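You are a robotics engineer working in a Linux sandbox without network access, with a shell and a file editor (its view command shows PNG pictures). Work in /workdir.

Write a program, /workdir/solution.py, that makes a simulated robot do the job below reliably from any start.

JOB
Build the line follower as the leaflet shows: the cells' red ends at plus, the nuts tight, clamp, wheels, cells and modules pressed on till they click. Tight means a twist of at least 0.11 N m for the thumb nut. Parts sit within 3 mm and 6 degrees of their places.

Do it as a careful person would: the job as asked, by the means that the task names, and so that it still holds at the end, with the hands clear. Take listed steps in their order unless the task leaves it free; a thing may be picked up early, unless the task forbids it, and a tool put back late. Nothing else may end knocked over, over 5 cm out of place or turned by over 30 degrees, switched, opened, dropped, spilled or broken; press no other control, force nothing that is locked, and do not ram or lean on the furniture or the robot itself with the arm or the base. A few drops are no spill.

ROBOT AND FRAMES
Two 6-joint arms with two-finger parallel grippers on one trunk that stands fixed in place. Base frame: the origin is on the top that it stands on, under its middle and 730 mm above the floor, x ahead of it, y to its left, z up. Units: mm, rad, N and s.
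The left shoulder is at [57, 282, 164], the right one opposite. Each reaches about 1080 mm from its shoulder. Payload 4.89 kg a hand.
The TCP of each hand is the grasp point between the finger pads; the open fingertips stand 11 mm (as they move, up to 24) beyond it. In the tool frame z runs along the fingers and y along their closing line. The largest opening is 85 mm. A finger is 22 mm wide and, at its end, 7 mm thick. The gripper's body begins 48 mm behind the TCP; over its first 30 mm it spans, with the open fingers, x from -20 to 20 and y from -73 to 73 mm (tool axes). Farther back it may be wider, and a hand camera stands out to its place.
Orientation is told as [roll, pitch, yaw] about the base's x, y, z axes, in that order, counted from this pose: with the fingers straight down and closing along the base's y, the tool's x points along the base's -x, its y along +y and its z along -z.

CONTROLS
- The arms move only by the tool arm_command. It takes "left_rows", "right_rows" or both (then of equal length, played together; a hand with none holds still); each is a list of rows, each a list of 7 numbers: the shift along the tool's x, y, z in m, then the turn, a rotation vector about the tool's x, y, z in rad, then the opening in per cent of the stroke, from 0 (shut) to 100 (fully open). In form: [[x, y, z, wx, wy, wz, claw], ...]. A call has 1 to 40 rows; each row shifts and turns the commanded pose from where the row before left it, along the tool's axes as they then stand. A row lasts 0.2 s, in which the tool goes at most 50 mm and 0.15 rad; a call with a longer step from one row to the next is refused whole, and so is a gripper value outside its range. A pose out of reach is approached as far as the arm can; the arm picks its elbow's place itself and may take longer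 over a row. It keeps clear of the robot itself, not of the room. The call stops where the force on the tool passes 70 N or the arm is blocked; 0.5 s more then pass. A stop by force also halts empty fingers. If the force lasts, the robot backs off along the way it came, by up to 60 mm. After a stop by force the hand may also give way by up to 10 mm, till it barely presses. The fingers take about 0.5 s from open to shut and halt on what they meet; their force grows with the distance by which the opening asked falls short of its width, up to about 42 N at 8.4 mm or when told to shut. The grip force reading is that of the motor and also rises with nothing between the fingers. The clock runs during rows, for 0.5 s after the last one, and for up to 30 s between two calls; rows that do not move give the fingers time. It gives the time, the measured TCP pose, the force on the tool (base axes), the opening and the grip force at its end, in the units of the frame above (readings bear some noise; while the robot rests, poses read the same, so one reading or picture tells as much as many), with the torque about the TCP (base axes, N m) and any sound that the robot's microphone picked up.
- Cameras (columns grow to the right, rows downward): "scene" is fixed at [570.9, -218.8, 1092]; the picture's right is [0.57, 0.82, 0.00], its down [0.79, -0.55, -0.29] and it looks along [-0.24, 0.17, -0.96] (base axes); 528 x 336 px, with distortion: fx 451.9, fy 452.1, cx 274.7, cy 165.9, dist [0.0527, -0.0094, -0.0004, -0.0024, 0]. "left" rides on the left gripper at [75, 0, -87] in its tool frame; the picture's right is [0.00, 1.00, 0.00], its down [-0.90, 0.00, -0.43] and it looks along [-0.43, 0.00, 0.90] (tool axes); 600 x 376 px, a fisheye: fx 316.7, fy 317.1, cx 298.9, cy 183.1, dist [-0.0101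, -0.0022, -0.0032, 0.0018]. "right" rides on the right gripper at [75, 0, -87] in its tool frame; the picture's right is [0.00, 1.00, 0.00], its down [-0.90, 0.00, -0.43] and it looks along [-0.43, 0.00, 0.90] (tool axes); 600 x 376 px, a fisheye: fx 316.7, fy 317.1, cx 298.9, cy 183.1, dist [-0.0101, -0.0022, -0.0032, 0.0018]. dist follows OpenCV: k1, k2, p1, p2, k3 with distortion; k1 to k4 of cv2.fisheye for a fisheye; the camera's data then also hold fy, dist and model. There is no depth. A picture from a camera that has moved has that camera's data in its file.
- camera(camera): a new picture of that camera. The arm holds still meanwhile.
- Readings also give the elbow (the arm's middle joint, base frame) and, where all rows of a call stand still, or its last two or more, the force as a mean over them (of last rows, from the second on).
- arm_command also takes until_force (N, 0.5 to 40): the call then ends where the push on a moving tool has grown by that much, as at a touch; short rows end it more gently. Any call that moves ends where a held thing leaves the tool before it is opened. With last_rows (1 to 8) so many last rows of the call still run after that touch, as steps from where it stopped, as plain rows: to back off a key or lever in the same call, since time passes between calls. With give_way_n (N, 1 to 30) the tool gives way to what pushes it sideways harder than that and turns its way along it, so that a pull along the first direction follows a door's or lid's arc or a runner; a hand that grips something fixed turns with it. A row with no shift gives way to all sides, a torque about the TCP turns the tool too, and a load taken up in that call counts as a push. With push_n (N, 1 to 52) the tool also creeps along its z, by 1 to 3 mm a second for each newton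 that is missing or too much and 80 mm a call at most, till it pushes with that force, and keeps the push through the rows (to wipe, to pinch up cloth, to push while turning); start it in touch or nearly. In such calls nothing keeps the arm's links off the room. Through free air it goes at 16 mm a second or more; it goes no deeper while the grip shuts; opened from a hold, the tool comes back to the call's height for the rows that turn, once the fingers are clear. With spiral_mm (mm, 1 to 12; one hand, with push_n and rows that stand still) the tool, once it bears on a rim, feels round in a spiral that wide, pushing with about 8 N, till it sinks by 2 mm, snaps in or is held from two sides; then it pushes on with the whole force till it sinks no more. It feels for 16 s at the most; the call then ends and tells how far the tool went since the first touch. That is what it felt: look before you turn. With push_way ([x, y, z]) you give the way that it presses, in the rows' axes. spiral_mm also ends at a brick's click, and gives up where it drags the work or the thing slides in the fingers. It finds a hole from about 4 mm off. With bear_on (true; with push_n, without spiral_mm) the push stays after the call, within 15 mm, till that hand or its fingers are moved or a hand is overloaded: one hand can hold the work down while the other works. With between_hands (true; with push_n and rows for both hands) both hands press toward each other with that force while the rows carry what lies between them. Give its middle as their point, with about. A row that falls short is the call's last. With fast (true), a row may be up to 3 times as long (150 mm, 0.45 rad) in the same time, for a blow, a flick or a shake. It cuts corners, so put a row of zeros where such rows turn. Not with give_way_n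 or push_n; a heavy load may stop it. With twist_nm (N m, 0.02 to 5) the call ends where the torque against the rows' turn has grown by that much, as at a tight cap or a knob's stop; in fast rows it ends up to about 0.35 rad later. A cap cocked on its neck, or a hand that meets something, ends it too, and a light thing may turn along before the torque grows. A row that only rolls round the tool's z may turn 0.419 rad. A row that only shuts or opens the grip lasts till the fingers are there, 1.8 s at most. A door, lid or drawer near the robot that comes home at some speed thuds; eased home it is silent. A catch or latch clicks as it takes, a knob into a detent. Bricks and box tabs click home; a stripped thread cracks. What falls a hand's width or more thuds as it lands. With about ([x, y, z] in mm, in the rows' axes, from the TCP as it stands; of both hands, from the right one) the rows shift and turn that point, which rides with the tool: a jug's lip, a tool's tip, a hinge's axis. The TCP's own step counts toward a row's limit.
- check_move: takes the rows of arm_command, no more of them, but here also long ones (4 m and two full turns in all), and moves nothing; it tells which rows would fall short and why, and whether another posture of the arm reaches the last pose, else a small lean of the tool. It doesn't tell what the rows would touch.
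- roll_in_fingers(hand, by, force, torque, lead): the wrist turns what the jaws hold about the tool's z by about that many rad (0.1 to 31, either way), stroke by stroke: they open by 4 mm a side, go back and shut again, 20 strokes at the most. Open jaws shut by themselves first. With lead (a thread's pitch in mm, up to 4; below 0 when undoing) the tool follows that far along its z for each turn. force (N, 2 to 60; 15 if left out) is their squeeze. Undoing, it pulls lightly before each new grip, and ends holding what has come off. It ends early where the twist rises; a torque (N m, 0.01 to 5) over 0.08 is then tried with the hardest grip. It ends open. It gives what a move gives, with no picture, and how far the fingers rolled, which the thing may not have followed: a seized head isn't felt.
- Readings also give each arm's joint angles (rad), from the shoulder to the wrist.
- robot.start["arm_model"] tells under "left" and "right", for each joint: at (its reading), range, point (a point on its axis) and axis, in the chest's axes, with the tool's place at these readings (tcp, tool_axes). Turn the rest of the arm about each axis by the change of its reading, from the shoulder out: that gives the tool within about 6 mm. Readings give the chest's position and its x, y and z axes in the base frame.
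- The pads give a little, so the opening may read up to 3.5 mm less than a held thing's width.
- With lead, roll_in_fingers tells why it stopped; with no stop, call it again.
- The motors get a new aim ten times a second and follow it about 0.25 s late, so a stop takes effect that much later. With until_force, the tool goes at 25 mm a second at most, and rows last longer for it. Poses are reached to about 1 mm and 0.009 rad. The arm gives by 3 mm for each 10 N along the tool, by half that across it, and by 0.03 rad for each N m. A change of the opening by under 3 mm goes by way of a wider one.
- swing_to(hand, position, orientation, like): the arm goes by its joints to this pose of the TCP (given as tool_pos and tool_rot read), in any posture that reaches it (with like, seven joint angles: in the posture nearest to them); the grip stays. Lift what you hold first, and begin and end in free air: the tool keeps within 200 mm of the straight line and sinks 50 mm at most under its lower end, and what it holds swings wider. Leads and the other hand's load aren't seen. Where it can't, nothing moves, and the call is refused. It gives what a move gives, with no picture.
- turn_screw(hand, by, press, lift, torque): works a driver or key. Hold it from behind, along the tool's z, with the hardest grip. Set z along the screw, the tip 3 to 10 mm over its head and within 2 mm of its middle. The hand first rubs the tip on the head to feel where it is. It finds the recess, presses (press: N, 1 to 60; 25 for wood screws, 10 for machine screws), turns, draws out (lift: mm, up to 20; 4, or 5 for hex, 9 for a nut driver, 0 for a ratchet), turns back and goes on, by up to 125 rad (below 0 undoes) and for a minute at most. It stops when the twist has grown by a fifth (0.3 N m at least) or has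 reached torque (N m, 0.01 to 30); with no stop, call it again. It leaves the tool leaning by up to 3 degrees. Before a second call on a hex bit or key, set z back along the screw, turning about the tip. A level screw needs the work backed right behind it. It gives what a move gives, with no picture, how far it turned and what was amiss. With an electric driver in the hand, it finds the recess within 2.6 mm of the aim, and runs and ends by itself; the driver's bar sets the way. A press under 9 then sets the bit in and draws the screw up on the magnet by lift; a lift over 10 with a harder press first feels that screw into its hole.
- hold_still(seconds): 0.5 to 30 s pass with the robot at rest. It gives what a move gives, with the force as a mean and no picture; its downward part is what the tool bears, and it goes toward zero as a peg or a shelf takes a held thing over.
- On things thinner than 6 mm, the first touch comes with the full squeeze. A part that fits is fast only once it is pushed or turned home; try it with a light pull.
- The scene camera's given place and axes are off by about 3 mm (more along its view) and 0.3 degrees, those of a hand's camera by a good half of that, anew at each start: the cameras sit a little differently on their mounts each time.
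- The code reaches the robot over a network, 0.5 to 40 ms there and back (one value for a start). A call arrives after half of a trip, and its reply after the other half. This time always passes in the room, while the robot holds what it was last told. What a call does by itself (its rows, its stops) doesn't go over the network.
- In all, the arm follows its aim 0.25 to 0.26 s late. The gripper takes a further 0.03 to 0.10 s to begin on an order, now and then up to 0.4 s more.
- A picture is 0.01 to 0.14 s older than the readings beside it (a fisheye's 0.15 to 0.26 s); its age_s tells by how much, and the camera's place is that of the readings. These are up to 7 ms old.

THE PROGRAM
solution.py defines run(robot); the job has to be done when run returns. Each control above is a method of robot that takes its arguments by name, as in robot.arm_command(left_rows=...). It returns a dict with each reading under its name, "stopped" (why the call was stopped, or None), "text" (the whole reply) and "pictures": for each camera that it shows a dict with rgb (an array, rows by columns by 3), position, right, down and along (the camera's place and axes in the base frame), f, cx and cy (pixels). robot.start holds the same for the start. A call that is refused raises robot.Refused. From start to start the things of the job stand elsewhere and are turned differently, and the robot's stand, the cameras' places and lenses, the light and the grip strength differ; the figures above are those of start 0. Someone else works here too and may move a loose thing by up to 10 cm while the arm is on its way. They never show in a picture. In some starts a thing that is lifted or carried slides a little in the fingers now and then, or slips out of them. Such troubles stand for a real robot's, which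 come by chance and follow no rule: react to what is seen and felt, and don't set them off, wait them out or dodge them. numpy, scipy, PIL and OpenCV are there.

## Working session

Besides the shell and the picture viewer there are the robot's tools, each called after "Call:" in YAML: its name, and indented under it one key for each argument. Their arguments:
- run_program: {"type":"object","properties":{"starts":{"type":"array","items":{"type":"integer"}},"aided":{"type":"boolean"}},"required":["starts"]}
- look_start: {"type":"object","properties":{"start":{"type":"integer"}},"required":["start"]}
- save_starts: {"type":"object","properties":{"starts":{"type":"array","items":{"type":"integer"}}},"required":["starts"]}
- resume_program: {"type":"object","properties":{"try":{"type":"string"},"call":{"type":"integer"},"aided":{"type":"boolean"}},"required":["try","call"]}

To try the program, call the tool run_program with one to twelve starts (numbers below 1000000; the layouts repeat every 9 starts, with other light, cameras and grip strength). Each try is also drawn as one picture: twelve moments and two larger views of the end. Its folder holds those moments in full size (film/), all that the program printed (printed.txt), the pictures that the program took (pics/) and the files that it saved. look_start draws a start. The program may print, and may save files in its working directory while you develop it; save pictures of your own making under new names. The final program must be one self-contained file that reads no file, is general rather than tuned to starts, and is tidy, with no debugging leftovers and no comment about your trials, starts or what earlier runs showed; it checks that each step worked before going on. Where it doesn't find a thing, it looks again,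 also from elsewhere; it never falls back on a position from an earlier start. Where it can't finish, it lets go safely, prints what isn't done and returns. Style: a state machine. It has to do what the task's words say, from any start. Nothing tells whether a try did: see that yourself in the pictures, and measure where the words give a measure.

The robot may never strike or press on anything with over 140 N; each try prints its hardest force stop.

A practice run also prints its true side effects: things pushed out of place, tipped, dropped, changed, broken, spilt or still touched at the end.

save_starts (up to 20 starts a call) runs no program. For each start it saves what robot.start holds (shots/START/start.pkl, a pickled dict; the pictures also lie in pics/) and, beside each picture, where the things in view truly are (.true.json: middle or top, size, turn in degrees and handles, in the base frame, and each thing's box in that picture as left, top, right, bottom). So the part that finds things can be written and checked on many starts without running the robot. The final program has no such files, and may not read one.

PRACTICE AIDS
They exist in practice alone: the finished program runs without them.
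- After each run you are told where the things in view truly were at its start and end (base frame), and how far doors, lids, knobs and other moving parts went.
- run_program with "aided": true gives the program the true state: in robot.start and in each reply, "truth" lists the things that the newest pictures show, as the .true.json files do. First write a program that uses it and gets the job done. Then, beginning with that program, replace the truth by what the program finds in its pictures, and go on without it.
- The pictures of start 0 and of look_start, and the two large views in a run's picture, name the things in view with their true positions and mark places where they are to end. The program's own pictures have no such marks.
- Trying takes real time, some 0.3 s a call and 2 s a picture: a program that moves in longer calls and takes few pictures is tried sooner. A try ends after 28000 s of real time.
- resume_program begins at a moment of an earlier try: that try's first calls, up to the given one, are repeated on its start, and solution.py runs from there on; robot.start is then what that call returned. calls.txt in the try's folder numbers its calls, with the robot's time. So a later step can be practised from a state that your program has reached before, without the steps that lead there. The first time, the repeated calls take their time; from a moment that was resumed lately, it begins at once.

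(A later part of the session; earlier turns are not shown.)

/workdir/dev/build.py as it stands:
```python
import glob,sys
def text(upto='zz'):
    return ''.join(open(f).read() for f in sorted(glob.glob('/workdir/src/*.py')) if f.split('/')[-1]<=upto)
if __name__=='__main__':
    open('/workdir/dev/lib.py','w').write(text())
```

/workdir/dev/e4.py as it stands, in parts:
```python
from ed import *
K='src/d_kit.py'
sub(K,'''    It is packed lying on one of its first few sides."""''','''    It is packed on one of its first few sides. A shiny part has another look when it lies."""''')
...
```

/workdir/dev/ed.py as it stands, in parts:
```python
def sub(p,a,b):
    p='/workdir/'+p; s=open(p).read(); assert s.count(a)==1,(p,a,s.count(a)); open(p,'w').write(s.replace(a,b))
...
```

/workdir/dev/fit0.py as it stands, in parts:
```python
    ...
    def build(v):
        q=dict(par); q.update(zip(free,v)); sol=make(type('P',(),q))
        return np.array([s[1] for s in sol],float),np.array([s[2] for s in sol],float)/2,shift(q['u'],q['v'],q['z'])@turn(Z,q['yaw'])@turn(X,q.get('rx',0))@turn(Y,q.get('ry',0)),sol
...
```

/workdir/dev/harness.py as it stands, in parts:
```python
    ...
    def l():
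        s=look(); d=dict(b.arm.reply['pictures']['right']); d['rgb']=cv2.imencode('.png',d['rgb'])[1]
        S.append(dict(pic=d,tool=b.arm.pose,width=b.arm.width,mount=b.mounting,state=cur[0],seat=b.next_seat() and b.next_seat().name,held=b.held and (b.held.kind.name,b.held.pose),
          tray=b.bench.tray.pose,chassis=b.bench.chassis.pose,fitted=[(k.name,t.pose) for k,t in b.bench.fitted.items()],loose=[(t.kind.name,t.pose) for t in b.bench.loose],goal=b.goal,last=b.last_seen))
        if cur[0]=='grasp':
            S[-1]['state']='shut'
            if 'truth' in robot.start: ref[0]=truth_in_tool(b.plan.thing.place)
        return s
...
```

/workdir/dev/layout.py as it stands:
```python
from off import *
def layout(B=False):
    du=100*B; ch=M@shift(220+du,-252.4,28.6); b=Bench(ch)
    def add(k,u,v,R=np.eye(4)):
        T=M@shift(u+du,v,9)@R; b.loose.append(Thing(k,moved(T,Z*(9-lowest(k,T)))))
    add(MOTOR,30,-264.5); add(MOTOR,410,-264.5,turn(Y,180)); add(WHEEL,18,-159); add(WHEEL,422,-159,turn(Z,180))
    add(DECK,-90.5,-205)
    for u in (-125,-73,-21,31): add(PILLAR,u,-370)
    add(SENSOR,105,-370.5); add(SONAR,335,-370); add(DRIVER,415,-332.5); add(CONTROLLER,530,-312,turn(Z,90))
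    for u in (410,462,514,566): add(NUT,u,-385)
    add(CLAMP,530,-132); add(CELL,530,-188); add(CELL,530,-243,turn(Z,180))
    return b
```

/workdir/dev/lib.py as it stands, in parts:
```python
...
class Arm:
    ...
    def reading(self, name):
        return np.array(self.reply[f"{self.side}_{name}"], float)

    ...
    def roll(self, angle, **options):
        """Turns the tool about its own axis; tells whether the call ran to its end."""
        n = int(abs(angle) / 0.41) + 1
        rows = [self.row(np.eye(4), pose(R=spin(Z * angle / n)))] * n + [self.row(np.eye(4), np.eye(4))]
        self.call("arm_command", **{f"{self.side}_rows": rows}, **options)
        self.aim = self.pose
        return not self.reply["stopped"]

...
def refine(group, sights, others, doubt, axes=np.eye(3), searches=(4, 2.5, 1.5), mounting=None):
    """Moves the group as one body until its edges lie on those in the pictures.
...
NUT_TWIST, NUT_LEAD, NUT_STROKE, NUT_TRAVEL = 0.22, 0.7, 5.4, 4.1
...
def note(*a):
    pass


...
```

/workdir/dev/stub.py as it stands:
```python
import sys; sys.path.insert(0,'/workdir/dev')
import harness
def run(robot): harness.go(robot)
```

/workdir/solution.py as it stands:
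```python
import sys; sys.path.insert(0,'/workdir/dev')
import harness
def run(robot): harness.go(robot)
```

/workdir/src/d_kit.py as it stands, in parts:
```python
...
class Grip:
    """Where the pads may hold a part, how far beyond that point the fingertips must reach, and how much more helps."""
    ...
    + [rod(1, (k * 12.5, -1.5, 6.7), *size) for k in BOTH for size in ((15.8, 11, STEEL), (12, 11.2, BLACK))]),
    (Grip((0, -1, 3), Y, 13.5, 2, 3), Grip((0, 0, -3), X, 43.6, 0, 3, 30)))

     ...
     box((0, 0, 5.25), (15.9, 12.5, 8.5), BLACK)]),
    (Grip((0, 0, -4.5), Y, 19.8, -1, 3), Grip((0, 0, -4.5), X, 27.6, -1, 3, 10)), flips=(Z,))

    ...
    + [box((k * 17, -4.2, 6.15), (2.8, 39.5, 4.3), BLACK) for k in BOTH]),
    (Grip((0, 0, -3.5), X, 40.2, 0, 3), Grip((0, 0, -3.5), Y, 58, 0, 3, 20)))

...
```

```bash
cd /workdir && cat src/h_job.py; cat dev/harness.py
```

```text
# ------------------------------------------------------------------------------------------------
# The job: each state does one thing, checks it, and returns the next state.
# ------------------------------------------------------------------------------------------------

SEATED = (3, 3, 0.005, 0.002, 0.002, 2)
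PROBES = (0, 0.8, -0.8, 1.6)
NUT_TWIST, NUT_LEAD, NUT_STROKE, NUT_TRAVEL = 0.22, 0.7, 5.4, 4.1
MOST_SETBACKS, MOST_PLANS = 8, 25


def note(*a):
    pass


class Build:
    def __init__(self, robot):
        self.robot, self.arm = robot, Arm(robot, "right")
        self.mounting = inverse(self.arm.pose) @ View(robot.start["pictures"]["right"]).pose
        self.bench = self.planner = self.plan = self.held = self.imprint = self.goal = self.last_seen = None
        self.calibrated, self.excused, self.setbacks, self.plans, self.misses = False, None, 0, 0, 0

    def run(self):
        state = self.make_room
        while state:
            try:
                state = state()
            except (Trouble, self.robot.Refused, ValueError, IndexError) as trouble:
                print(f"{state.__name__}: {trouble}")
                self.setbacks += 1
                state = self.recover if self.setbacks <= MOST_SETBACKS + 2 * bool(self.held) else self.give_up

    # Moving and looking

    def travel(self, goal, opening=None):
        """Goes low over everything to the goal; the fingers change their opening once they are clear."""
        arm = self.arm
        way = self.planner.route(goal, max(arm.width, opening or 0), self.held)
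        if opening and abs(opening - arm.opening) > 1 and way[0][2, 3] > arm.aim[2, 3] + 3:
            arm.move(way.pop(0))
        arrived = arm.move(*way, opening=opening, rest=3)
        self.check_grip()
        if not arrived:
            raise Trouble("the arm did not get there")

    def check_grip(self):
        if self.held and self.arm.width < 0.5 * self.plan.grip.width:
            self.held, self.last_seen = None, self.arm.pose[:3, 3]
            raise Trouble(f"the {self.plan.thing.kind.name} slipped out")

    def look(self):
        data = self.arm.call("camera", camera="right")["pictures"]["right"]
        return Sight(data, self.arm.pose, self.arm.width, self.mounting, self.bench.things())

    def look_at(self, target, distance, wish=None):
        wish = upright(yaw_and_lean(self.arm.pose[:3, :3])[0]) if wish is None else wish
        self.travel(self.planner.viewpoint(target, distance, wish), STROKE)
        return self.look()

    def look_round(self, target, yaw, views):
        """Pictures of the target from several headings, pitches and distances."""
        return [self.look_at(target, distance, upright(yaw + np.radians(heading)) @ spin(Y * np.radians(pitch)))
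                for heading, pitch, distance in views]

    def look_out(self, bearing):
        """A picture from high up, for when the kit is not known yet."""
        arm = self.arm
        raised = moved(arm.aim, Z * max(300 - arm.aim[2, 3], 0))
        goal = pose(arm.chain.point[0] * [1, 1, 0] + spin(Z * bearing) @ (440, 0, 380), upright(bearing))
        arm.move(raised, *arm.sweep(raised, arm.joints, goal), rest=3)
        return View(arm.call("camera", camera="right")["pictures"]["right"])

    def take_stock(self, sight, fallen=False):
        """Forgets the loose parts that are not where they were, and adds those that are new in the picture."""
        bench = self.bench
        for thing in list(bench.loose):
            if sight.sees(sight.project(thing.place), 12):
                before = thing.pose
                if thing.stray:
                    refine([thing], [sight], bench.things(thing), (1, 1, 0.1, 0.2, 0.2, 2), searches=(2.5, 1.5))
                else:
                    refine_at_rest(thing, sight, bench.things(thing), bench.ground, (6, 3, 1.5))
                rating = rate(thing, sight, bench.things(thing))
                if not rating.good or rating.seen < 0.8:
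                    thing.pose = before
                if rating.absent and rating.seen > 0.7:
                    note("forgot", thing, rating)
                    bench.loose.remove(thing)
        kinds = [kind for kind in KINDS if bench.wanted(kind)]
        for thing in Search(sight, bench.things(), bench.ground).parts(kinds, fallen):
            bench.loose = [known for known in bench.loose if np.linalg.norm((known.place - thing.place)[:2]) > 12] + [thing]
            note("found", thing)

    def measure_chassis(self, sight, others):
        bench = self.bench
        others = [bench.tray, *bench.loose, *others]
        before = bench.chassis.pose
        refine(bench.assembly, [sight], others, SEATED, searches=(5, 2.5, 1.5))
        note("chassis", gap(before, bench.chassis.pose), rate(bench.chassis, sight, others + bench.assembly[1:]))

    # The states

    def make_room(self):
        """Folds the left wrist up, so that the right hand has the whole tray."""
        left = Arm(self.robot, "left")
        start = left.joints
        folded = np.minimum(start + [0, 0, 0, 0.45, 1.3, 0], left.chain.range[:, 1] - 0.08)
        to_tool = left.aim @ inverse(left.chain.forward(start)[0])
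        left.move(*[to_tool @ left.chain.forward(q)[0] for q in np.linspace(start, folded, 11)[1:]])
        return self.find_kit

    def find_kit(self):
        """Finds the chassis from afar, and then from above which way round it lies."""
        views = [self.look_out((-0.6, 0.7, 0, 1.3)[self.setbacks % 4])] if self.setbacks else []
        views.append(View(self.arm.call("camera", camera="scene")["pictures"]["scene"]))
        for guess in itertools.chain(*map(red_plates, views)):
            self.bench = Bench(guess @ turn(Z, 180 * (apply(inverse(guess), self.arm.aim[:3, 3])[1] > 0)))
            self.planner = Planner(self.arm, self.bench, self.mounting, self.setbacks)
            sight = self.look_at(guess[:3, 3], 290)
            rated = []
            for place, heading in itertools.product([guess] + red_plates(sight)[:1], (0, 180)):
                chassis = Thing(CHASSIS, place @ turn(Z, heading))
                refine([chassis], [sight], [], (20, 20, 5, 0.002, 0.002, 10), searches=(12, 8, 5, 3, 1.5))
                rated.append((rate(chassis, sight, [Thing(TRAY, chassis.pose)]), chassis))
            rating, chassis = max(rated, key=lambda pair: pair[0].gain * pair[0].edges)
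            if rating.good:
                self.bench.tray.pose = self.bench.chassis.pose = chassis.pose
                return self.calibrate
        raise Trouble("the kit was not found")

    def calibrate(self):
        """Measures the chassis from all sides, and with it how the camera sits on the hand."""
        bench = self.bench
        sights = self.look_round(bench.chassis.place, yaw_and_lean(self.arm.pose[:3, :3])[0], (
            (-90, 22, 170), (-90, -15, 230), (0, -20, 170), (0, 22, 230), (90, 22, 170), (90, -15, 230)))
        self.mounting = refine([bench.chassis], sights, [bench.tray], (10, 10, 10, 0.002, 0.002, 5),
                               searches=(6, 4, 2.5, 1.5), mounting=self.mounting)
        bench.tray.pose = bench.chassis.pose
        if np.median([rate(bench.chassis, sight, [bench.tray]).edges for sight in sights]) < 0.5:
            raise Trouble("the chassis could not be measured")
        self.calibrated, self.setbacks, self.last_seen = True, 0, bench.chassis.place
        return self.survey

    def survey(self):
        """Looks along the tray until all parts are found; after a setback, for fallen ones too."""
        bench = self.bench
        along = bench.tray.pose[:3, 0] * np.sign(bench.tray.pose[:3, 0] @ (bench.tray.place - self.arm.chain.point[0]))
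        wish = upright(np.arctan2(along[1], along[0]) + 0.5 * (self.setbacks % 3 - 1) * (self.setbacks > 0))
        sights = []
        for distance in np.linspace(370, -270, 7) - 25 * (self.setbacks % 3):
            sights.append(self.look_at(bench.tray.place + along * distance + Z * FLOOR, 220, wish))
            self.take_stock(sights[-1], self.setbacks > 0)
            if not bench.missing():
                break
        bench.nests = bench.nests or [Thing(thing.kind, thing.pose) for thing in bench.loose]
        missing = bench.missing()
        if missing and (self.setbacks < 2 or self.next_seat().kind in missing):
            leads = Hunt(missing[0], sights, bench.things(), bench.ground).seeds(bench.tray.pose, 470, 200)
            self.last_seen = (leads[0], leads[0], bench.chassis.place, *leads[1:])[self.setbacks % 5]
            raise Trouble(f"not every {missing[0].name} was found")
        self.excused = missing
        return self.choose

    def search(self):
        """Looks from four sides for a part that got lost, or that may lie any way."""
        bench, place = self.bench, self.last_seen
        bearing = place - self.arm.chain.point[0]
        sights = self.look_round(place * [1, 1, 0] + 50 * Z, np.arctan2(bearing[1], bearing[0]) + 0.2 * (self.setbacks % 4 - 1),
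                                 ((0, 22, 230), (-100, -8, 230), (0, -12, 230), (100, -8, 230)))
        hunt = Hunt(bench.missing()[0], sights, bench.things(), bench.ground)
        thing = hunt.find(place, bench.chassis.pose @ self.next_seat().pose)
        note("found", thing)
        if thing:
            self.last_seen = thing.place
            bench.loose.append(thing)
        return self.choose

    def next_seat(self):
        return next((seat for seat in SEATS if seat not in self.bench.fitted), None)

    def choose(self):
        """Plans the leaflet's next step; a part that has fallen is taken before its fellows."""
        bench, seat = self.bench, self.next_seat()
        if seat is None:
            return self.finish
        self.plans += 1
        if self.setbacks > MOST_SETBACKS or self.plans > MOST_PLANS:
            return self.give_up
        if bench.missing() and (bench.missing() != self.excused or seat.kind in self.excused):
            return self.survey
        things = [thing for thing in bench.loose if thing.kind is seat.kind]
        astray = [thing for thing in things if bench.astray(thing)][-1:]
        self.planner = Planner(self.arm, bench, self.mounting, self.setbacks, astray)
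        self.plan = self.planner.to_seat(astray or things, seat) or self.planner.aside(astray or things, seat)
        if not self.plan:
            raise Trouble(f"there is no way to take the {seat.name}")
        self.plan.thing.pose, self.misses = self.plan.origin, 0
        self.goal = inverse(self.bench.chassis.pose) @ self.plan.goal
        return self.approach

    def approach(self):
        """Looks at the part from just above it, and from the side if glare hides it."""
        bench, plan, thing = self.bench, self.plan, self.plan.thing
        hover, count, self.last_seen = backed(thing.pose @ plan.hold, HOVER), len(bench.loose), thing.place
        for aside in (0, 45, -45):
            self.travel(self.planner.above(hover @ shift(y=aside)), STROKE)
            sight = self.look()
            self.take_stock(sight, self.setbacks > 0)
            if thing not in bench.loose or np.linalg.norm(thing.place - plan.origin[:3, 3]) > 6:
                return self.choose
            rating = rate(thing, sight, bench.things(thing))
            note("hover", thing, rating)
            if rating.good or thing.stray:
                return self.grasp if len(bench.loose) == count else self.choose
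        bench.loose.remove(thing)
        raise Trouble(f"the {thing.kind.name} could not be made out")

    def grasp(self):
        arm, plan, thing = self.arm, self.plan, self.plan.thing
        pick = thing.pose @ plan.hold
        arm.move(backed(pick, HOVER), backed(pick, 30), opening=plan.opening, rest=2)
        if not any(arm.move(pick, step=5, until_force=6) for _ in range(2)) and np.linalg.norm(gap(arm.pose, pick)[:3]) > 3:
            raise Trouble(f"the fingers met something at the {thing.kind.name}")
        arm.settle(pick, 0.8, 2)
        arm.move(opening=0, rest=2)
        note("shut", arm.width, gap(pick, arm.pose))
        if not -3.5 < arm.width - plan.grip.width < 2.5:
            arm.move(opening=plan.opening)
            raise Trouble(f"the {thing.kind.name} is not between the fingers")
        nominal = inverse(plan.hold)
        self.held = Thing(thing.kind, nudged(nominal, gap(nominal, inverse(arm.pose) @ thing.pose) * [1, 0, 1, 0, 1, 0]))
        self.imprint = Imprint(self.look(), self.held, plan.grip.point)
        self.bench.loose.remove(thing)
        if plan.fallen_in:
            return self.insert
        arm.move(moved(arm.aim, 14 * Z), step=10)
        self.check_grip()
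        return self.carry

    def way_in(self):
        """The tool's pose with the part at its goal, the way there, and how far ahead of it the part engages."""
        chassis, seat = self.bench.chassis.pose, self.plan.seat
        way, engage = (chassis[:3, :3] @ seat.way, seat.engage) if seat else (-Z, 2)
        return chassis @ self.goal @ inverse(self.held.pose), way, engage

    def carry(self):
        """Brings the part just short of its place, and measures it and the chassis in one picture."""
        arm, held, plan = self.arm, self.held, self.plan
        home, way, engage = self.way_in()
        short = moved(home, -way * (engage + 8 - SAG * way[2]))
        if np.linalg.norm(np.cross(gap(arm.aim, short)[:3], way)) > 8:
            self.travel(short)
        else:
            arm.move(short, step=10, rest=3)
        sight = self.look()
        self.check_grip()
        expected, held.pose = held.pose, self.imprint.compare(sight, may_tilt=held.kind not in (PILLAR, NUT))
        note("in hand", gap(expected, held.pose))
        self.measure_chassis(sight, [Thing(held.kind, arm.pose @ held.pose)])
        if np.linalg.norm(gap(expected, held.pose) * [1, 1, 1, 30, 30, 30]) > 2:
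            part = Thing(held.kind, self.bench.chassis.pose @ self.goal)
            if not self.planner.placing(part, plan.grip, inverse(held.pose), way)[0]:
                if plan.seat:
                    raise Trouble(f"the {held.kind.name} has slid too far in the fingers")
                askew = pose(part.place, (home @ held.pose)[:3, :3])
                self.goal = inverse(self.bench.chassis.pose) @ grounded(held.kind, askew, lowest(held.kind, part.pose))
        return self.insert

    def insert(self):
        """Feels the part into its place and presses it home."""
        arm, plan, seat = self.arm, self.plan, self.plan.seat
        home, way, engage = self.way_in()
        push, clicks, downward = seat.push if seat else 0, arm.clicks, way[2] < -0.5
        home = home if downward else moved(home, Z * PROBES[self.misses])

        def left():
            return gap(arm.pose, home)[:3] @ way

        def is_home(slack=2):
            return arm.clicks > clicks or left() < slack and not push

        def press(force, **options):
            for _ in range(4):
                before = left()
                rows = 3 + int(max(before - 3, 0) / 2)
                arm.move(rest=rows, push_n=force, push_way=(arm.pose[:3, :3].T @ way).tolist(), **options)
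                note("  press", force, *options, left(), gap(home, arm.pose), arm.force, arm.clicks - clicks)
                bears = not push and left() < 1 and -arm.force @ way > 2
                if arm.clicks > clicks or options or bears or before - left() < 1 or left() < -5:
                    break

        if not plan.fallen_in:
            ready = moved(home, -way * (engage + 3.5))
            arm.move(ready, rest=2)
            arm.settle(ready)
        arm.move(moved(arm.aim, way * (left() + 0.5)), step=2, until_force=5)
        note("  touch", left(), gap(home, arm.pose), arm.force, arm.clicks - clicks)
        self.check_grip()
        press(10 if push else 5)
        if seat and not is_home(seat.slack) and left() > engage - 2.5 and self.misses and downward:
            press(max(push, 8), spiral_mm=3)
        if seat and not is_home() and (left() < engage - 4 or self.misses and downward):
            press(push or 12)
        self.check_grip()
        if is_home(seat.slack if seat else 20) or plan.fallen_in and left() < 1:
            return self.tighten if seat and seat.kind is NUT else self.release
        arm.move(moved(arm.aim, -way * max(engage + 6 - left(), 3)), step=5, rest=2)
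        self.misses, plan.fallen_in = self.misses + 1, False
        if self.misses == len(PROBES):
            raise Trouble(f"the {self.held.kind.name} does not go into its place")
        return self.carry

    def centre_on_nut(self, height):
        """Sets the open hand upright over the stud."""
        arm, stud = self.arm, (self.bench.chassis.pose @ self.goal)[:3, 3]
        centred = pose(np.r_[stud[:2], height], upright(yaw_and_lean(arm.pose[:3, :3])[0]))
        arm.settle(centred, 0.6)

    def tighten(self):
        """Spins the nut most of the way down in long strokes, then rolls it in the fingers till it stands the twist."""
        arm, grip, rolled = self.arm, NUT.grips[0], 0
        seated = (self.bench.chassis.pose @ self.goal)[2, 3]
        height = np.clip((arm.pose @ self.held.pose)[2, 3], seated, seated + NUT_TRAVEL)
        height += grip.point[2] - grip.depth - grip.spare + fingertip(grip.width)
        self.held, self.last_seen = None, arm.pose[:3, 3]
        for _ in range(6):
            arm.move(opening=grip.width + 8)
            self.centre_on_nut(height)
            arm.roll(-NUT_STROKE / 2 - arm.joints[5])
            self.centre_on_nut(height)
            arm.move(opening=grip.width - 3)
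            if arm.width < grip.width - 2:
                raise Trouble("the nut is not on its stud")
            height -= NUT_LEAD * NUT_STROKE / (2 * np.pi)
            ok = arm.roll(NUT_STROKE, twist_nm=NUT_TWIST / 2)
            note("  stroke", arm.width, arm.force, arm.reading("torque") * 100, arm.reply["stopped"])
            if not ok:
                break
        arm.move(opening=grip.width + 8)
        arm.roll(-arm.joints[5])
        while rolled < 50 and "hold nothing" not in (arm.reply["stopped"] or ""):
            self.centre_on_nut(height)
            reply = arm.call("roll_in_fingers", hand="right", by=31, force=15, torque=NUT_TWIST, lead=NUT_LEAD)
            arm.aim, arm.opening, rolled = arm.pose, arm.width, rolled + max(reply["fingers rolled"], 3)
            note("  rolled", rolled, reply["stopped"])
            height = arm.pose[2, 3]
            if "torque asked for" in (reply["stopped"] or ""):
                return self.release
        raise Trouble("the nut did not come tight")

    def release(self):
        arm, self.held, self.last_seen = self.arm, None, self.arm.pose[:3, 3]
        arm.move(opening=max(self.plan.release, arm.opening))
        arm.move(backed(arm.aim, 30), step=15, rest=2)
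        return self.inspect

    def inspect(self):
        """Looks whether the part stays where it was put."""
        bench, plan, seat = self.bench, self.plan, self.plan.seat
        thing = Thing(plan.thing.kind, bench.chassis.pose @ self.goal)
        bench.loose.append(thing)
        self.travel(self.planner.above(backed(self.arm.aim, 30)), STROKE)
        if not seat:
            bench.loose.remove(thing)
            return self.search
        sight = self.look()
        self.measure_chassis(sight, [])
        bench.loose.remove(thing)
        thing.pose = bench.chassis.pose @ seat.pose
        refine([thing], [sight], bench.things(), (3, 3, 0.3, 1, 1, 5))
        rating, off = rate(thing, sight, bench.things()), gap(bench.chassis.pose @ seat.pose, thing.pose)
        note("inspect", off, rating)
        doubtful = rating.absent or rating.edges < 0.42 and not seat.push
        if not plan.fallen_in and (doubtful or np.linalg.norm(off[:3]) > 3 or np.linalg.norm(off[3:]) > 0.1):
            raise Trouble(f"the {seat.name} is not in its place")
        bench.fitted[seat], self.setbacks, self.plans = Thing(seat.kind, bench.chassis.pose @ seat.pose), 0, 0
        return self.choose

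    def put_back(self):
        """Sets the part down where it came from or, failing that, on a vacant place."""
        bench, plan = self.bench, self.plan
        at_origin = plan.seat and not plan.thing.stray
        goal = plan.origin if at_origin else bench.vacant(self.held.kind, plan.origin[:3, :3], self.planner.random)
        plan.seat, plan.release, plan.fallen_in, self.misses = None, plan.opening, False, 0
        self.goal = inverse(bench.chassis.pose) @ goal
        return self.carry

    def recover(self):
        """Gets the hand free and clear, so that the step can be planned anew."""
        arm, bench = self.arm, self.bench
        if not self.calibrated:
            return self.find_kit
        if self.held:
            return self.put_back
        if arm.width < STROKE - 5:
            arm.move(opening=max(arm.width, 10) + 4)
            arm.move(backed(arm.aim, 30), moved(backed(arm.aim, 30), 30 * Z), step=15, rest=2)
        self.planner = Planner(arm, bench, self.mounting, self.setbacks)
        sight = self.look_at(self.last_seen, 220)
        bench.loose = [thing for thing in bench.loose if not thing.stray]
        if not bench.missing():
            self.take_stock(sight, True)
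        return self.search if bench.missing() else self.choose

    def give_up(self):
        """Sets down what the hand holds, draws back, and tells what is not done."""
        arm = self.arm
        with contextlib.suppress(self.robot.Refused):
            if self.held:
                arm.move(moved(arm.aim, -Z * (arm.aim[2, 3] - 20)), step=5, until_force=4)
            arm.move(opening=min(arm.width + 8, STROKE))
            arm.move(moved(arm.aim, Z * max(200 - arm.aim[2, 3], 0)), step=20)
        print("Not done:", ", ".join(seat.name for seat in SEATS if not self.bench or seat not in self.bench.fitted))
        return None

    def finish(self):
        """Draws the hand clear."""
        self.arm.move(moved(self.arm.aim, 100 * Z))
        print("The line follower is built.")
        return None


def run(robot):
    Build(robot).run()
import lib,pickle,time,traceback,sys,cfg
from lib import *
np.set_printoptions(precision=1,suppress=True,linewidth=200)
Mi=inverse(turn(Z,45))
def show(T):
    m=Mi@T; return '(%.1f %.1f %.1f | %.0f %.0f %.0f)'%(*m[:3,3],*Rotation.from_matrix(m[:3,:3]).as_euler('xyz',degrees=True))
def go(robot):
    F=open('log.txt','w'); t0=time.time(); S=[]; n=[0]; TR=[]
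    def fmt(a):
        if isinstance(a,Thing): return a.kind.name+show(a.pose)
        if isinstance(a,Rating): return 's%.2f p%.2f e%.2f g%.0f'%(a.seen,a.paint,a.edges,a.gain)
        if isinstance(a,np.ndarray) and a.shape==(6,): return '['+' '.join('%.1f'%x for x in a*[1,1,1,57.3,57.3,57.3])+']'
        if isinstance(a,np.ndarray): return '['+' '.join('%.1f'%x for x in a.ravel())+']'
        if isinstance(a,float): return '%.1f'%a
        return str(a)
    def note(*a):
        if a[0] in ('chassis','inspect','shut','  touch','  press','  rolled'):
            a=[np.r_[Mi[:3,:3]@x[:3],Mi[:3,:3]@x[3:]] if isinstance(x,np.ndarray) and x.shape==(6,) else Mi[:3,:3]@x if isinstance(x,np.ndarray) and x.shape==(3,) else x for x in a]
        print(' ',*map(fmt,a),file=F,flush=True)
        if a[0]=='in hand' and 'truth' in robot.start:
            now=truth_in_tool((b.arm.pose@b.held.pose)[:3,3])
            if 1.6<np.linalg.norm(now[0]-ref[0][0])<30 or np.linalg.norm(now[0])<40 and abs(now[1]-ref[0][1])>4: print('   true slide',fmt(now[0]-ref[0][0]),'tilt',ref[0][1],now[1],file=F,flush=True)
    ref=[None]
    def truth_in_tool(p):
        t=min(TR[-1][1],key=lambda t:np.linalg.norm(t['centre']-p))
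        return apply(inverse(b.arm.pose),t['centre']),t.get('tilt')
    lib.note=note
    def pr(*a):
        print(*a); print('!!',*a,file=F,flush=True)
        if isinstance(sys.exc_info()[1],(ValueError,IndexError)): traceback.print_exc(file=F)
    lib.print=pr
    call=Arm.call; armed=[False]; dropped=set(); rng=np.random.default_rng(int(robot.start['pictures']['scene']['rgb'].sum()))
    lib.MOST_SETBACKS=cfg.MOST_SETBACKS; first=rng.choice(cfg.FIRST)
    def logged(self,control,**k):
        rows=k.get('right_rows')
        if armed[0] and cur[0]=='carry' and rows and len(rows)>=7:
            armed[0]=False; T=self.aim; over=[]
            for i,row in enumerate(rows):
                T=T@pose(np.array(row[:3])*1000,spin(np.array(row[3:6]))); q=apply(inverse(b.bench.chassis.pose),T[:3,3])
                if abs(q[0])<50 and abs(q[1])<95: over.append(i)
            i=rng.choice(over) if over and rng.random()<cfg.OVER else rng.integers(1,len(rows)-2)
            i=min(i,len(rows)-2); claw=min(100,(self.width+7)/.85)
            k['right_rows']=rows[:i]+[row[:6]+[claw] for row in rows[i:i+2]]
            call(self,control,**k); r=call(self,control,right_rows=[[0]*7]*3); r['stopped']='the held thing left the tool'
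            note('DROP',b.held.kind.name,i,len(rows),apply(inverse(b.bench.chassis.pose),self.pose[:3,3])); return r
        r=call(self,control,**k); n[0]+=1
        ex=[l[:170] for l in r['text'].split('\n') if l.startswith(('stopped','heard'))]
        if ex and not ('until_force' in k or 'push_n' in k or control=='roll_in_fingers') or any('thud' in l or 'leaves' in l or 'left the' in l for l in ex): note('   call',n[0],control,ex)
        if 'truth' in r and control=='camera': TR.append((len(S),r['truth']))
        return r
    Arm.call=logged
    move=Arm.move
    def mv(self,*way,**k):
        ok=move(self,*way,**k)
        if not ok and way and not ('until_force' in k or 'push_n' in k): note('   move failed',n[0],gap(self.pose,way[-1]),self.reply['stopped'],self.force,self.joints)
        return ok
    Arm.move=mv
    b=Build(robot); look=b.look; cur=['']
    def l():
        s=look(); d=dict(b.arm.reply['pictures']['right']); d['rgb']=cv2.imencode('.png',d['rgb'])[1]
        S.append(dict(pic=d,tool=b.arm.pose,width=b.arm.width,mount=b.mounting,state=cur[0],seat=b.next_seat() and b.next_seat().name,held=b.held and (b.held.kind.name,b.held.pose),
          tray=b.bench.tray.pose,chassis=b.bench.chassis.pose,fitted=[(k.name,t.pose) for k,t in b.bench.fitted.items()],loose=[(t.kind.name,t.pose) for t in b.bench.loose],goal=b.goal,last=b.last_seen))
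        if cur[0]=='grasp':
            S[-1]['state']='shut'
            if 'truth' in robot.start: ref[0]=truth_in_tool(b.plan.thing.place)
        return s
    b.look=l
    for name in 'make_room find_kit calibrate survey search choose approach grasp carry insert tighten release inspect recover put_back give_up finish'.split():
        if not hasattr(b,name): continue
        def wrap_(f,name=name):
            def g():
                cur[0]=name
                if name not in ('approach','grasp','release','insert','inspect','carry','tighten'):
                    print(name,b.bench and b.next_seat() and b.next_seat().name,'t=%.0f real=%.0f call=%d pic=%d'%(b.arm.reply['t'],time.time()-t0,n[0],len(S)),file=F,flush=True)
                if name=='grasp' and b.next_seat() not in dropped:
                    dropped.add(b.next_seat()); armed[0]=SEATS.index(b.next_seat())>=first and rng.random()<cfg.DROP
                if name=='insert': armed[0]=False
                r=f()
                if name=='choose' and r==b.approach: note('plan','seat' if b.plan.seat else 'aside',b.plan.thing,'w',b.plan.grip.width,'lean %.0f %.0f'%(lean(b.plan.origin@b.plan.hold),lean(b.plan.goal@b.plan.hold)))
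                return r
            g.__name__=name; return g
        setattr(b,name,wrap_(getattr(b,name)))
    try: b.run()
    except Exception: traceback.print_exc(file=F); raise
    finally:
        F.flush(); pickle.dump(dict(S=S,TR=TR),open('data.pkl','wb'))
```

```bash
cd /workdir && cat dev/t44.py dev/t45.py dev/ed.py && export OMP_NUM_THREADS=1 && cd dev && (time python t45.py > /tmp/t45_before.txt) 2>&1 | tail -3; tail -30 /tmp/t45_before.txt
```

```text
# plans for the strays found in a run
from rd import *
import types,sys
st=pickle.load(open('/workdir/shots/0/start.pkl','rb'))
def job(a):
    run,s,i=a; arm=Arm(types.SimpleNamespace(start=st),'right'); S=data(run,s)['S']; e=S[i]; b=bench_of(e); seat=SE[e['seat']]
    b.nests=bench_of([x for x in S if x['state']=='approach'][0]).loose; sights=[sight_of(x,b) for x in S[i:i+4]]
    th=Hunt(seat.kind,sights,b.things(),b.ground).find(np.mean([x.eye+230*x.pose[:3,2] for x in sights],0),b.chassis.pose@seat.pose)
    if not th: return '%s/%d none'%(s,i)
    b.loose.append(th); P=Planner(arm,b,CT,1,[th]); t=time.time(); p=P.to_seat([th],seat) or P.aside([th],seat)
    return '%s/%d %s %s %.0fs '%(s,i,seat.name,(Mi@th.pose)[:3,3].round(),time.time()-t)+('NO WAY' if not p else '%s in=%s w%.0f open %.0f lean %.0f %.0f'%('seat' if p.seat else 'aside',p.fallen_in,p.grip.width,p.opening,lean(p.origin@p.hold),lean(p.goal@p.hold)))
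if __name__=='__main__':
    run=int(sys.argv[1]); J=[]
    for dd in sorted(glob.glob('/workdir/runs/%03d_start*'%run)):
        s=dd.split('start')[-1]
        if len(sys.argv)>2 and s not in sys.argv[2:]: continue
        S=data(run,s)['S']; i=0
        while i<len(S):
            if S[i]['state']=='search': J.append((run,s,i)); i+=3
            i+=1
    import multiprocessing as mp
    for r in mp.Pool(2).imap(job,J): print(r,flush=True)
from layout import *
import types,sys
st=pickle.load(open('/workdir/shots/0/start.pkl','rb'))
arm=Arm(types.SimpleNamespace(start=st),'right')
for B in (0,1):
  b=layout(B); b.nests=[Thing(t.kind,t.pose) for t in b.loose]
  for seat in SEATS:
    c=[x for x in b.loose if x.kind is seat.kind]; P=Planner(arm,b,CT,0); p=P.to_seat(c,seat)
    g=apply(inverse(p.hold),p.grip.point)
    print('%s w%.0f o%.0f l%.0f/%.0f d%.1f'%(seat.name[-7:],p.grip.width,p.opening,lean(p.origin@p.hold),lean(p.goal@p.hold),fingertip(p.grip.width)-g[2]),end=' | ',flush=True)
    b.loose.remove(p.thing); b.fitted[seat]=Thing(seat.kind,b.chassis.pose@seat.pose)
  print()
def sub(p,a,b):
    p='/workdir/'+p; s=open(p).read(); assert s.count(a)==1,(p,a,s.count(a)); open(p,'w').write(s.replace(a,b))
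def between(p,a,b,new):
    p='/workdir/'+p; s=open(p).read(); i=s.index(a); j=s.index(b,i) if b else len(s); open(p,'w').write(s[:i]+new+s[j:])
real	0m11.677s
user	0m11.591s
sys	0m0.080s
t motor w19 o37 l0/0 d3.0 | d motor w19 o37 l0/0 d3.0 | clamp w18 o36 l0/0 d2.0 | t wheel w56 o74 l0/0 d4.5 | d wheel w56 o74 l0/0 d4.5 |  sensor w24 o42 l0/0 d3.0 | cell 1 w18 o36 l0/0 d3.5 | cell 2 w18 o36 l0/22 d2.5 | illar 1 w14 o32 l0/0 d3.5 | illar 2 w14 o32 l10/10 d3.5 | illar 3 w14 o32 l20/20 d5.0 | illar 4 w14 o32 l30/30 d5.0 | op deck w36 o54 l20/20 d0.5 | b nut 1 w22 o40 l0/0 d1.0 | b nut 2 w22 o40 l0/0 d1.0 | b nut 3 w22 o40 l0/0 d1.0 | b nut 4 w22 o40 l0/0 d1.0 | sonar w14 o32 l0/0 d5.0 |  driver w20 o38 l0/0 d2.0 | troller w40 o58 l0/0 d3.0 | 
t motor w19 o37 l0/0 d3.0 | d motor w19 o37 l0/0 d3.0 | clamp w18 o36 l10/10 d0.5 | t wheel w56 o74 l0/0 d4.5 | d wheel w56 o74 l0/0 d4.5 |  sensor w24 o42 l0/0 d3.0 | cell 1 w18 o36 l10/10 d3.5 | cell 2 w18 o36 l0/22 d2.5 | illar 1 w14 o32 l0/0 d3.5 | illar 2 w14 o32 l0/0 d3.5 | illar 3 w14 o32 l0/0 d5.0 | illar 4 w14 o32 l10/10 d5.0 | op deck w36 o54 l0/0 d2.0 | b nut 1 w22 o40 l0/0 d1.0 | b nut 2 w22 o40 l0/0 d1.0 | b nut 3 w22 o40 l0/0 d1.0 | b nut 4 w22 o40 l10/10 d1.0 | sonar w14 o32 l0/0 d5.0 |  driver w20 o38 l0/0 d2.0 | troller w40 o58 l0/0 d3.0 | 
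```

```bash
cd /workdir/dev && export OMP_NUM_THREADS=1 && python - <<'E'
from ed import *
sub('src/d_kit.py',"(Grip((0, -1, 3), Y, 13.5, 2, 3), Grip((0, 0, -3), X, 43.6, 0, 3, 30)))","(Grip((0, -1, 3), Y, 13.5, 2, 3), Grip((0, 0, -3), X, 43.6, 0, 3, 30), Grip((0, 2, 0.9), Z, 32.8, 0, 3, 40)))")
sub('src/d_kit.py',"(Grip((0, 0, -4.5), Y, 19.8, -1, 3), Grip((0, 0, -4.5), X, 27.6, -1, 3, 10)), flips=(Z,))","(Grip((0, 0, -4.5), Y, 19.8, -1, 3), Grip((0, 0, -4.5), X, 27.6, -1, 3, 10), Grip((0, 0, -0.25), Z, 19.5, 0, 3, 20)),\n    flips=(Z,))")
sub('src/d_kit.py',"(Grip((0, 0, -3.5), X, 40.2, 0, 3), Grip((0, 0, -3.5), Y, 58, 0, 3, 20)))","(Grip((0, 0, -3.5), X, 40.2, 0, 3), Grip((0, 0, -3.5), Y, 58, 0, 3, 20), Grip((0, -4, -1.35), Z, 19.3, -4, 6, 20)))")
E
python build.py && python t45.py > /tmp/t45_after.txt; diff /tmp/t45_before.txt /tmp/t45_after.txt && echo same; time python t44.py 25 27 31
```

```text
same
27/66 top deck [ 216. -247.   82.] 1s seat in=False w36 open 54 lean 0 0
27/101 controller [ 296. -249.   30.] 11s aside in=False w19 open 37 lean 0 0
27/106 controller [ 297. -249.   30.] 15s aside in=False w19 open 37 lean 0 0
27/111 controller [ 297. -249.   30.] 10s aside in=False w19 open 37 lean 0 0
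27/116 controller [ 296. -249.   30.] 9s aside in=False w19 open 37 lean 0 0
27/121 controller [ 296. -249.   30.] 14s aside in=False w19 open 37 lean 0 0
27/126 controller [ 297. -249.   30.] 13s aside in=False w19 open 37 lean 0 0
31/17 first motor [  52. -260.   21.] 1s seat in=False w19 open 37 lean 0 0
31/41 second wheel [ 419. -159.   37.] 0s seat in=False w56 open 74 lean 7 10
31/53 line sensor [ 220. -344.   36.] 1s seat in=True w24 open 42 lean 0 0
31/91 thumb nut 1 [ 241. -215.   75.] 0s seat in=False w22 open 40 lean 0 0
31/118 motor driver [ 225. -215.   78.] 53s aside in=False w28 open 46 lean 8 10
31/123 motor driver [ 225. -216.   78.] 42s aside in=False w28 open 46 lean 9 10
31/128 motor driver [ 225. -215.   78.] 34s aside in=False w28 open 46 lean 9 10
31/135 motor driver [ 120. -274.   19.] 6s aside in=False w20 open 38 lean 40 50
31/142 motor driver [ 341. -245.   24.] 0s seat in=False w20 open 38 lean 45 45
real	5m56.261s
user	11m17.148s
sys	0m10.455s
```

```bash
cd /workdir/dev && export OMP_NUM_THREADS=1 && python - <<'E'
from ed import *
sub('src/h_job.py','''            ok = arm.roll(NUT_STROKE, twist_nm=NUT_TWIST / 2)
            note("  stroke", arm.width, arm.force, arm.reading("torque") * 100, arm.reply["stopped"])
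            if not ok:
                break
''','''            if not arm.roll(NUT_STROKE, twist_nm=NUT_TWIST / 2):
                note("  stroke", arm.width, arm.force, arm.reading("torque") * 100, arm.reply["stopped"])
                break
''')
sub('src/h_job.py','''        before = bench.chassis.pose
        refine(bench.assembly''','''        before = bench.chassis.pose  # dev
        refine(bench.assembly''')
E
cat > final.py <<'E'
# writes the stripped program to solution.py (or the dev stub with "stub")
import build,ast,re,sys,shutil
def final():
    out=[l for l in build.text().split('\n') if not l.strip().startswith('note(') and not l.endswith('# dev')]
    s='\n'.join(out).replace('def note(*a):\n    pass\n\n\n','')
    assert 'note' not in re.findall(r'\w+',s)
    s=re.sub(r'\n{4,}','\n\n\n',s); tree=ast.parse(s)
    # unused names
    words=re.findall(r'\w+',s)
    for n in ast.walk(tree):
        if isinstance(n,(ast.FunctionDef,ast.ClassDef)) and words.count(n.name)<2 and not n.name.startswith('__'): print('unused',n.name)
        if isinstance(n,ast.FunctionDef):
            st={x.id for x in ast.walk(n) if isinstance(x,ast.Name) and isinstance(x.ctx,ast.Store)}|{a.arg for a in n.args.args}
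            ld={x.id for x in ast.walk(n) if isinstance(x,ast.Name) and isinstance(x.ctx,ast.Load)}
            for v in st-ld-{'_','self'}: print('unused',n.name,v)
    print(len(s.split('\n')),'lines; longest',max(map(len,s.split('\n'))))
    return s
if __name__=='__main__':
    open('/workdir/dev/lib.py','w').write(build.text())
    if sys.argv[1:]==['stub']: shutil.copy('/workdir/dev/stub.py','/workdir/solution.py')
    else: open('/workdir/solution.py','w').write(final())
E
python final.py && cd .. && python -c "import solution; print(solution.run)"; rm -rf __pycache__
```

```text
1788 lines; longest 133
<function run at 0x7f3ac085a480>
```

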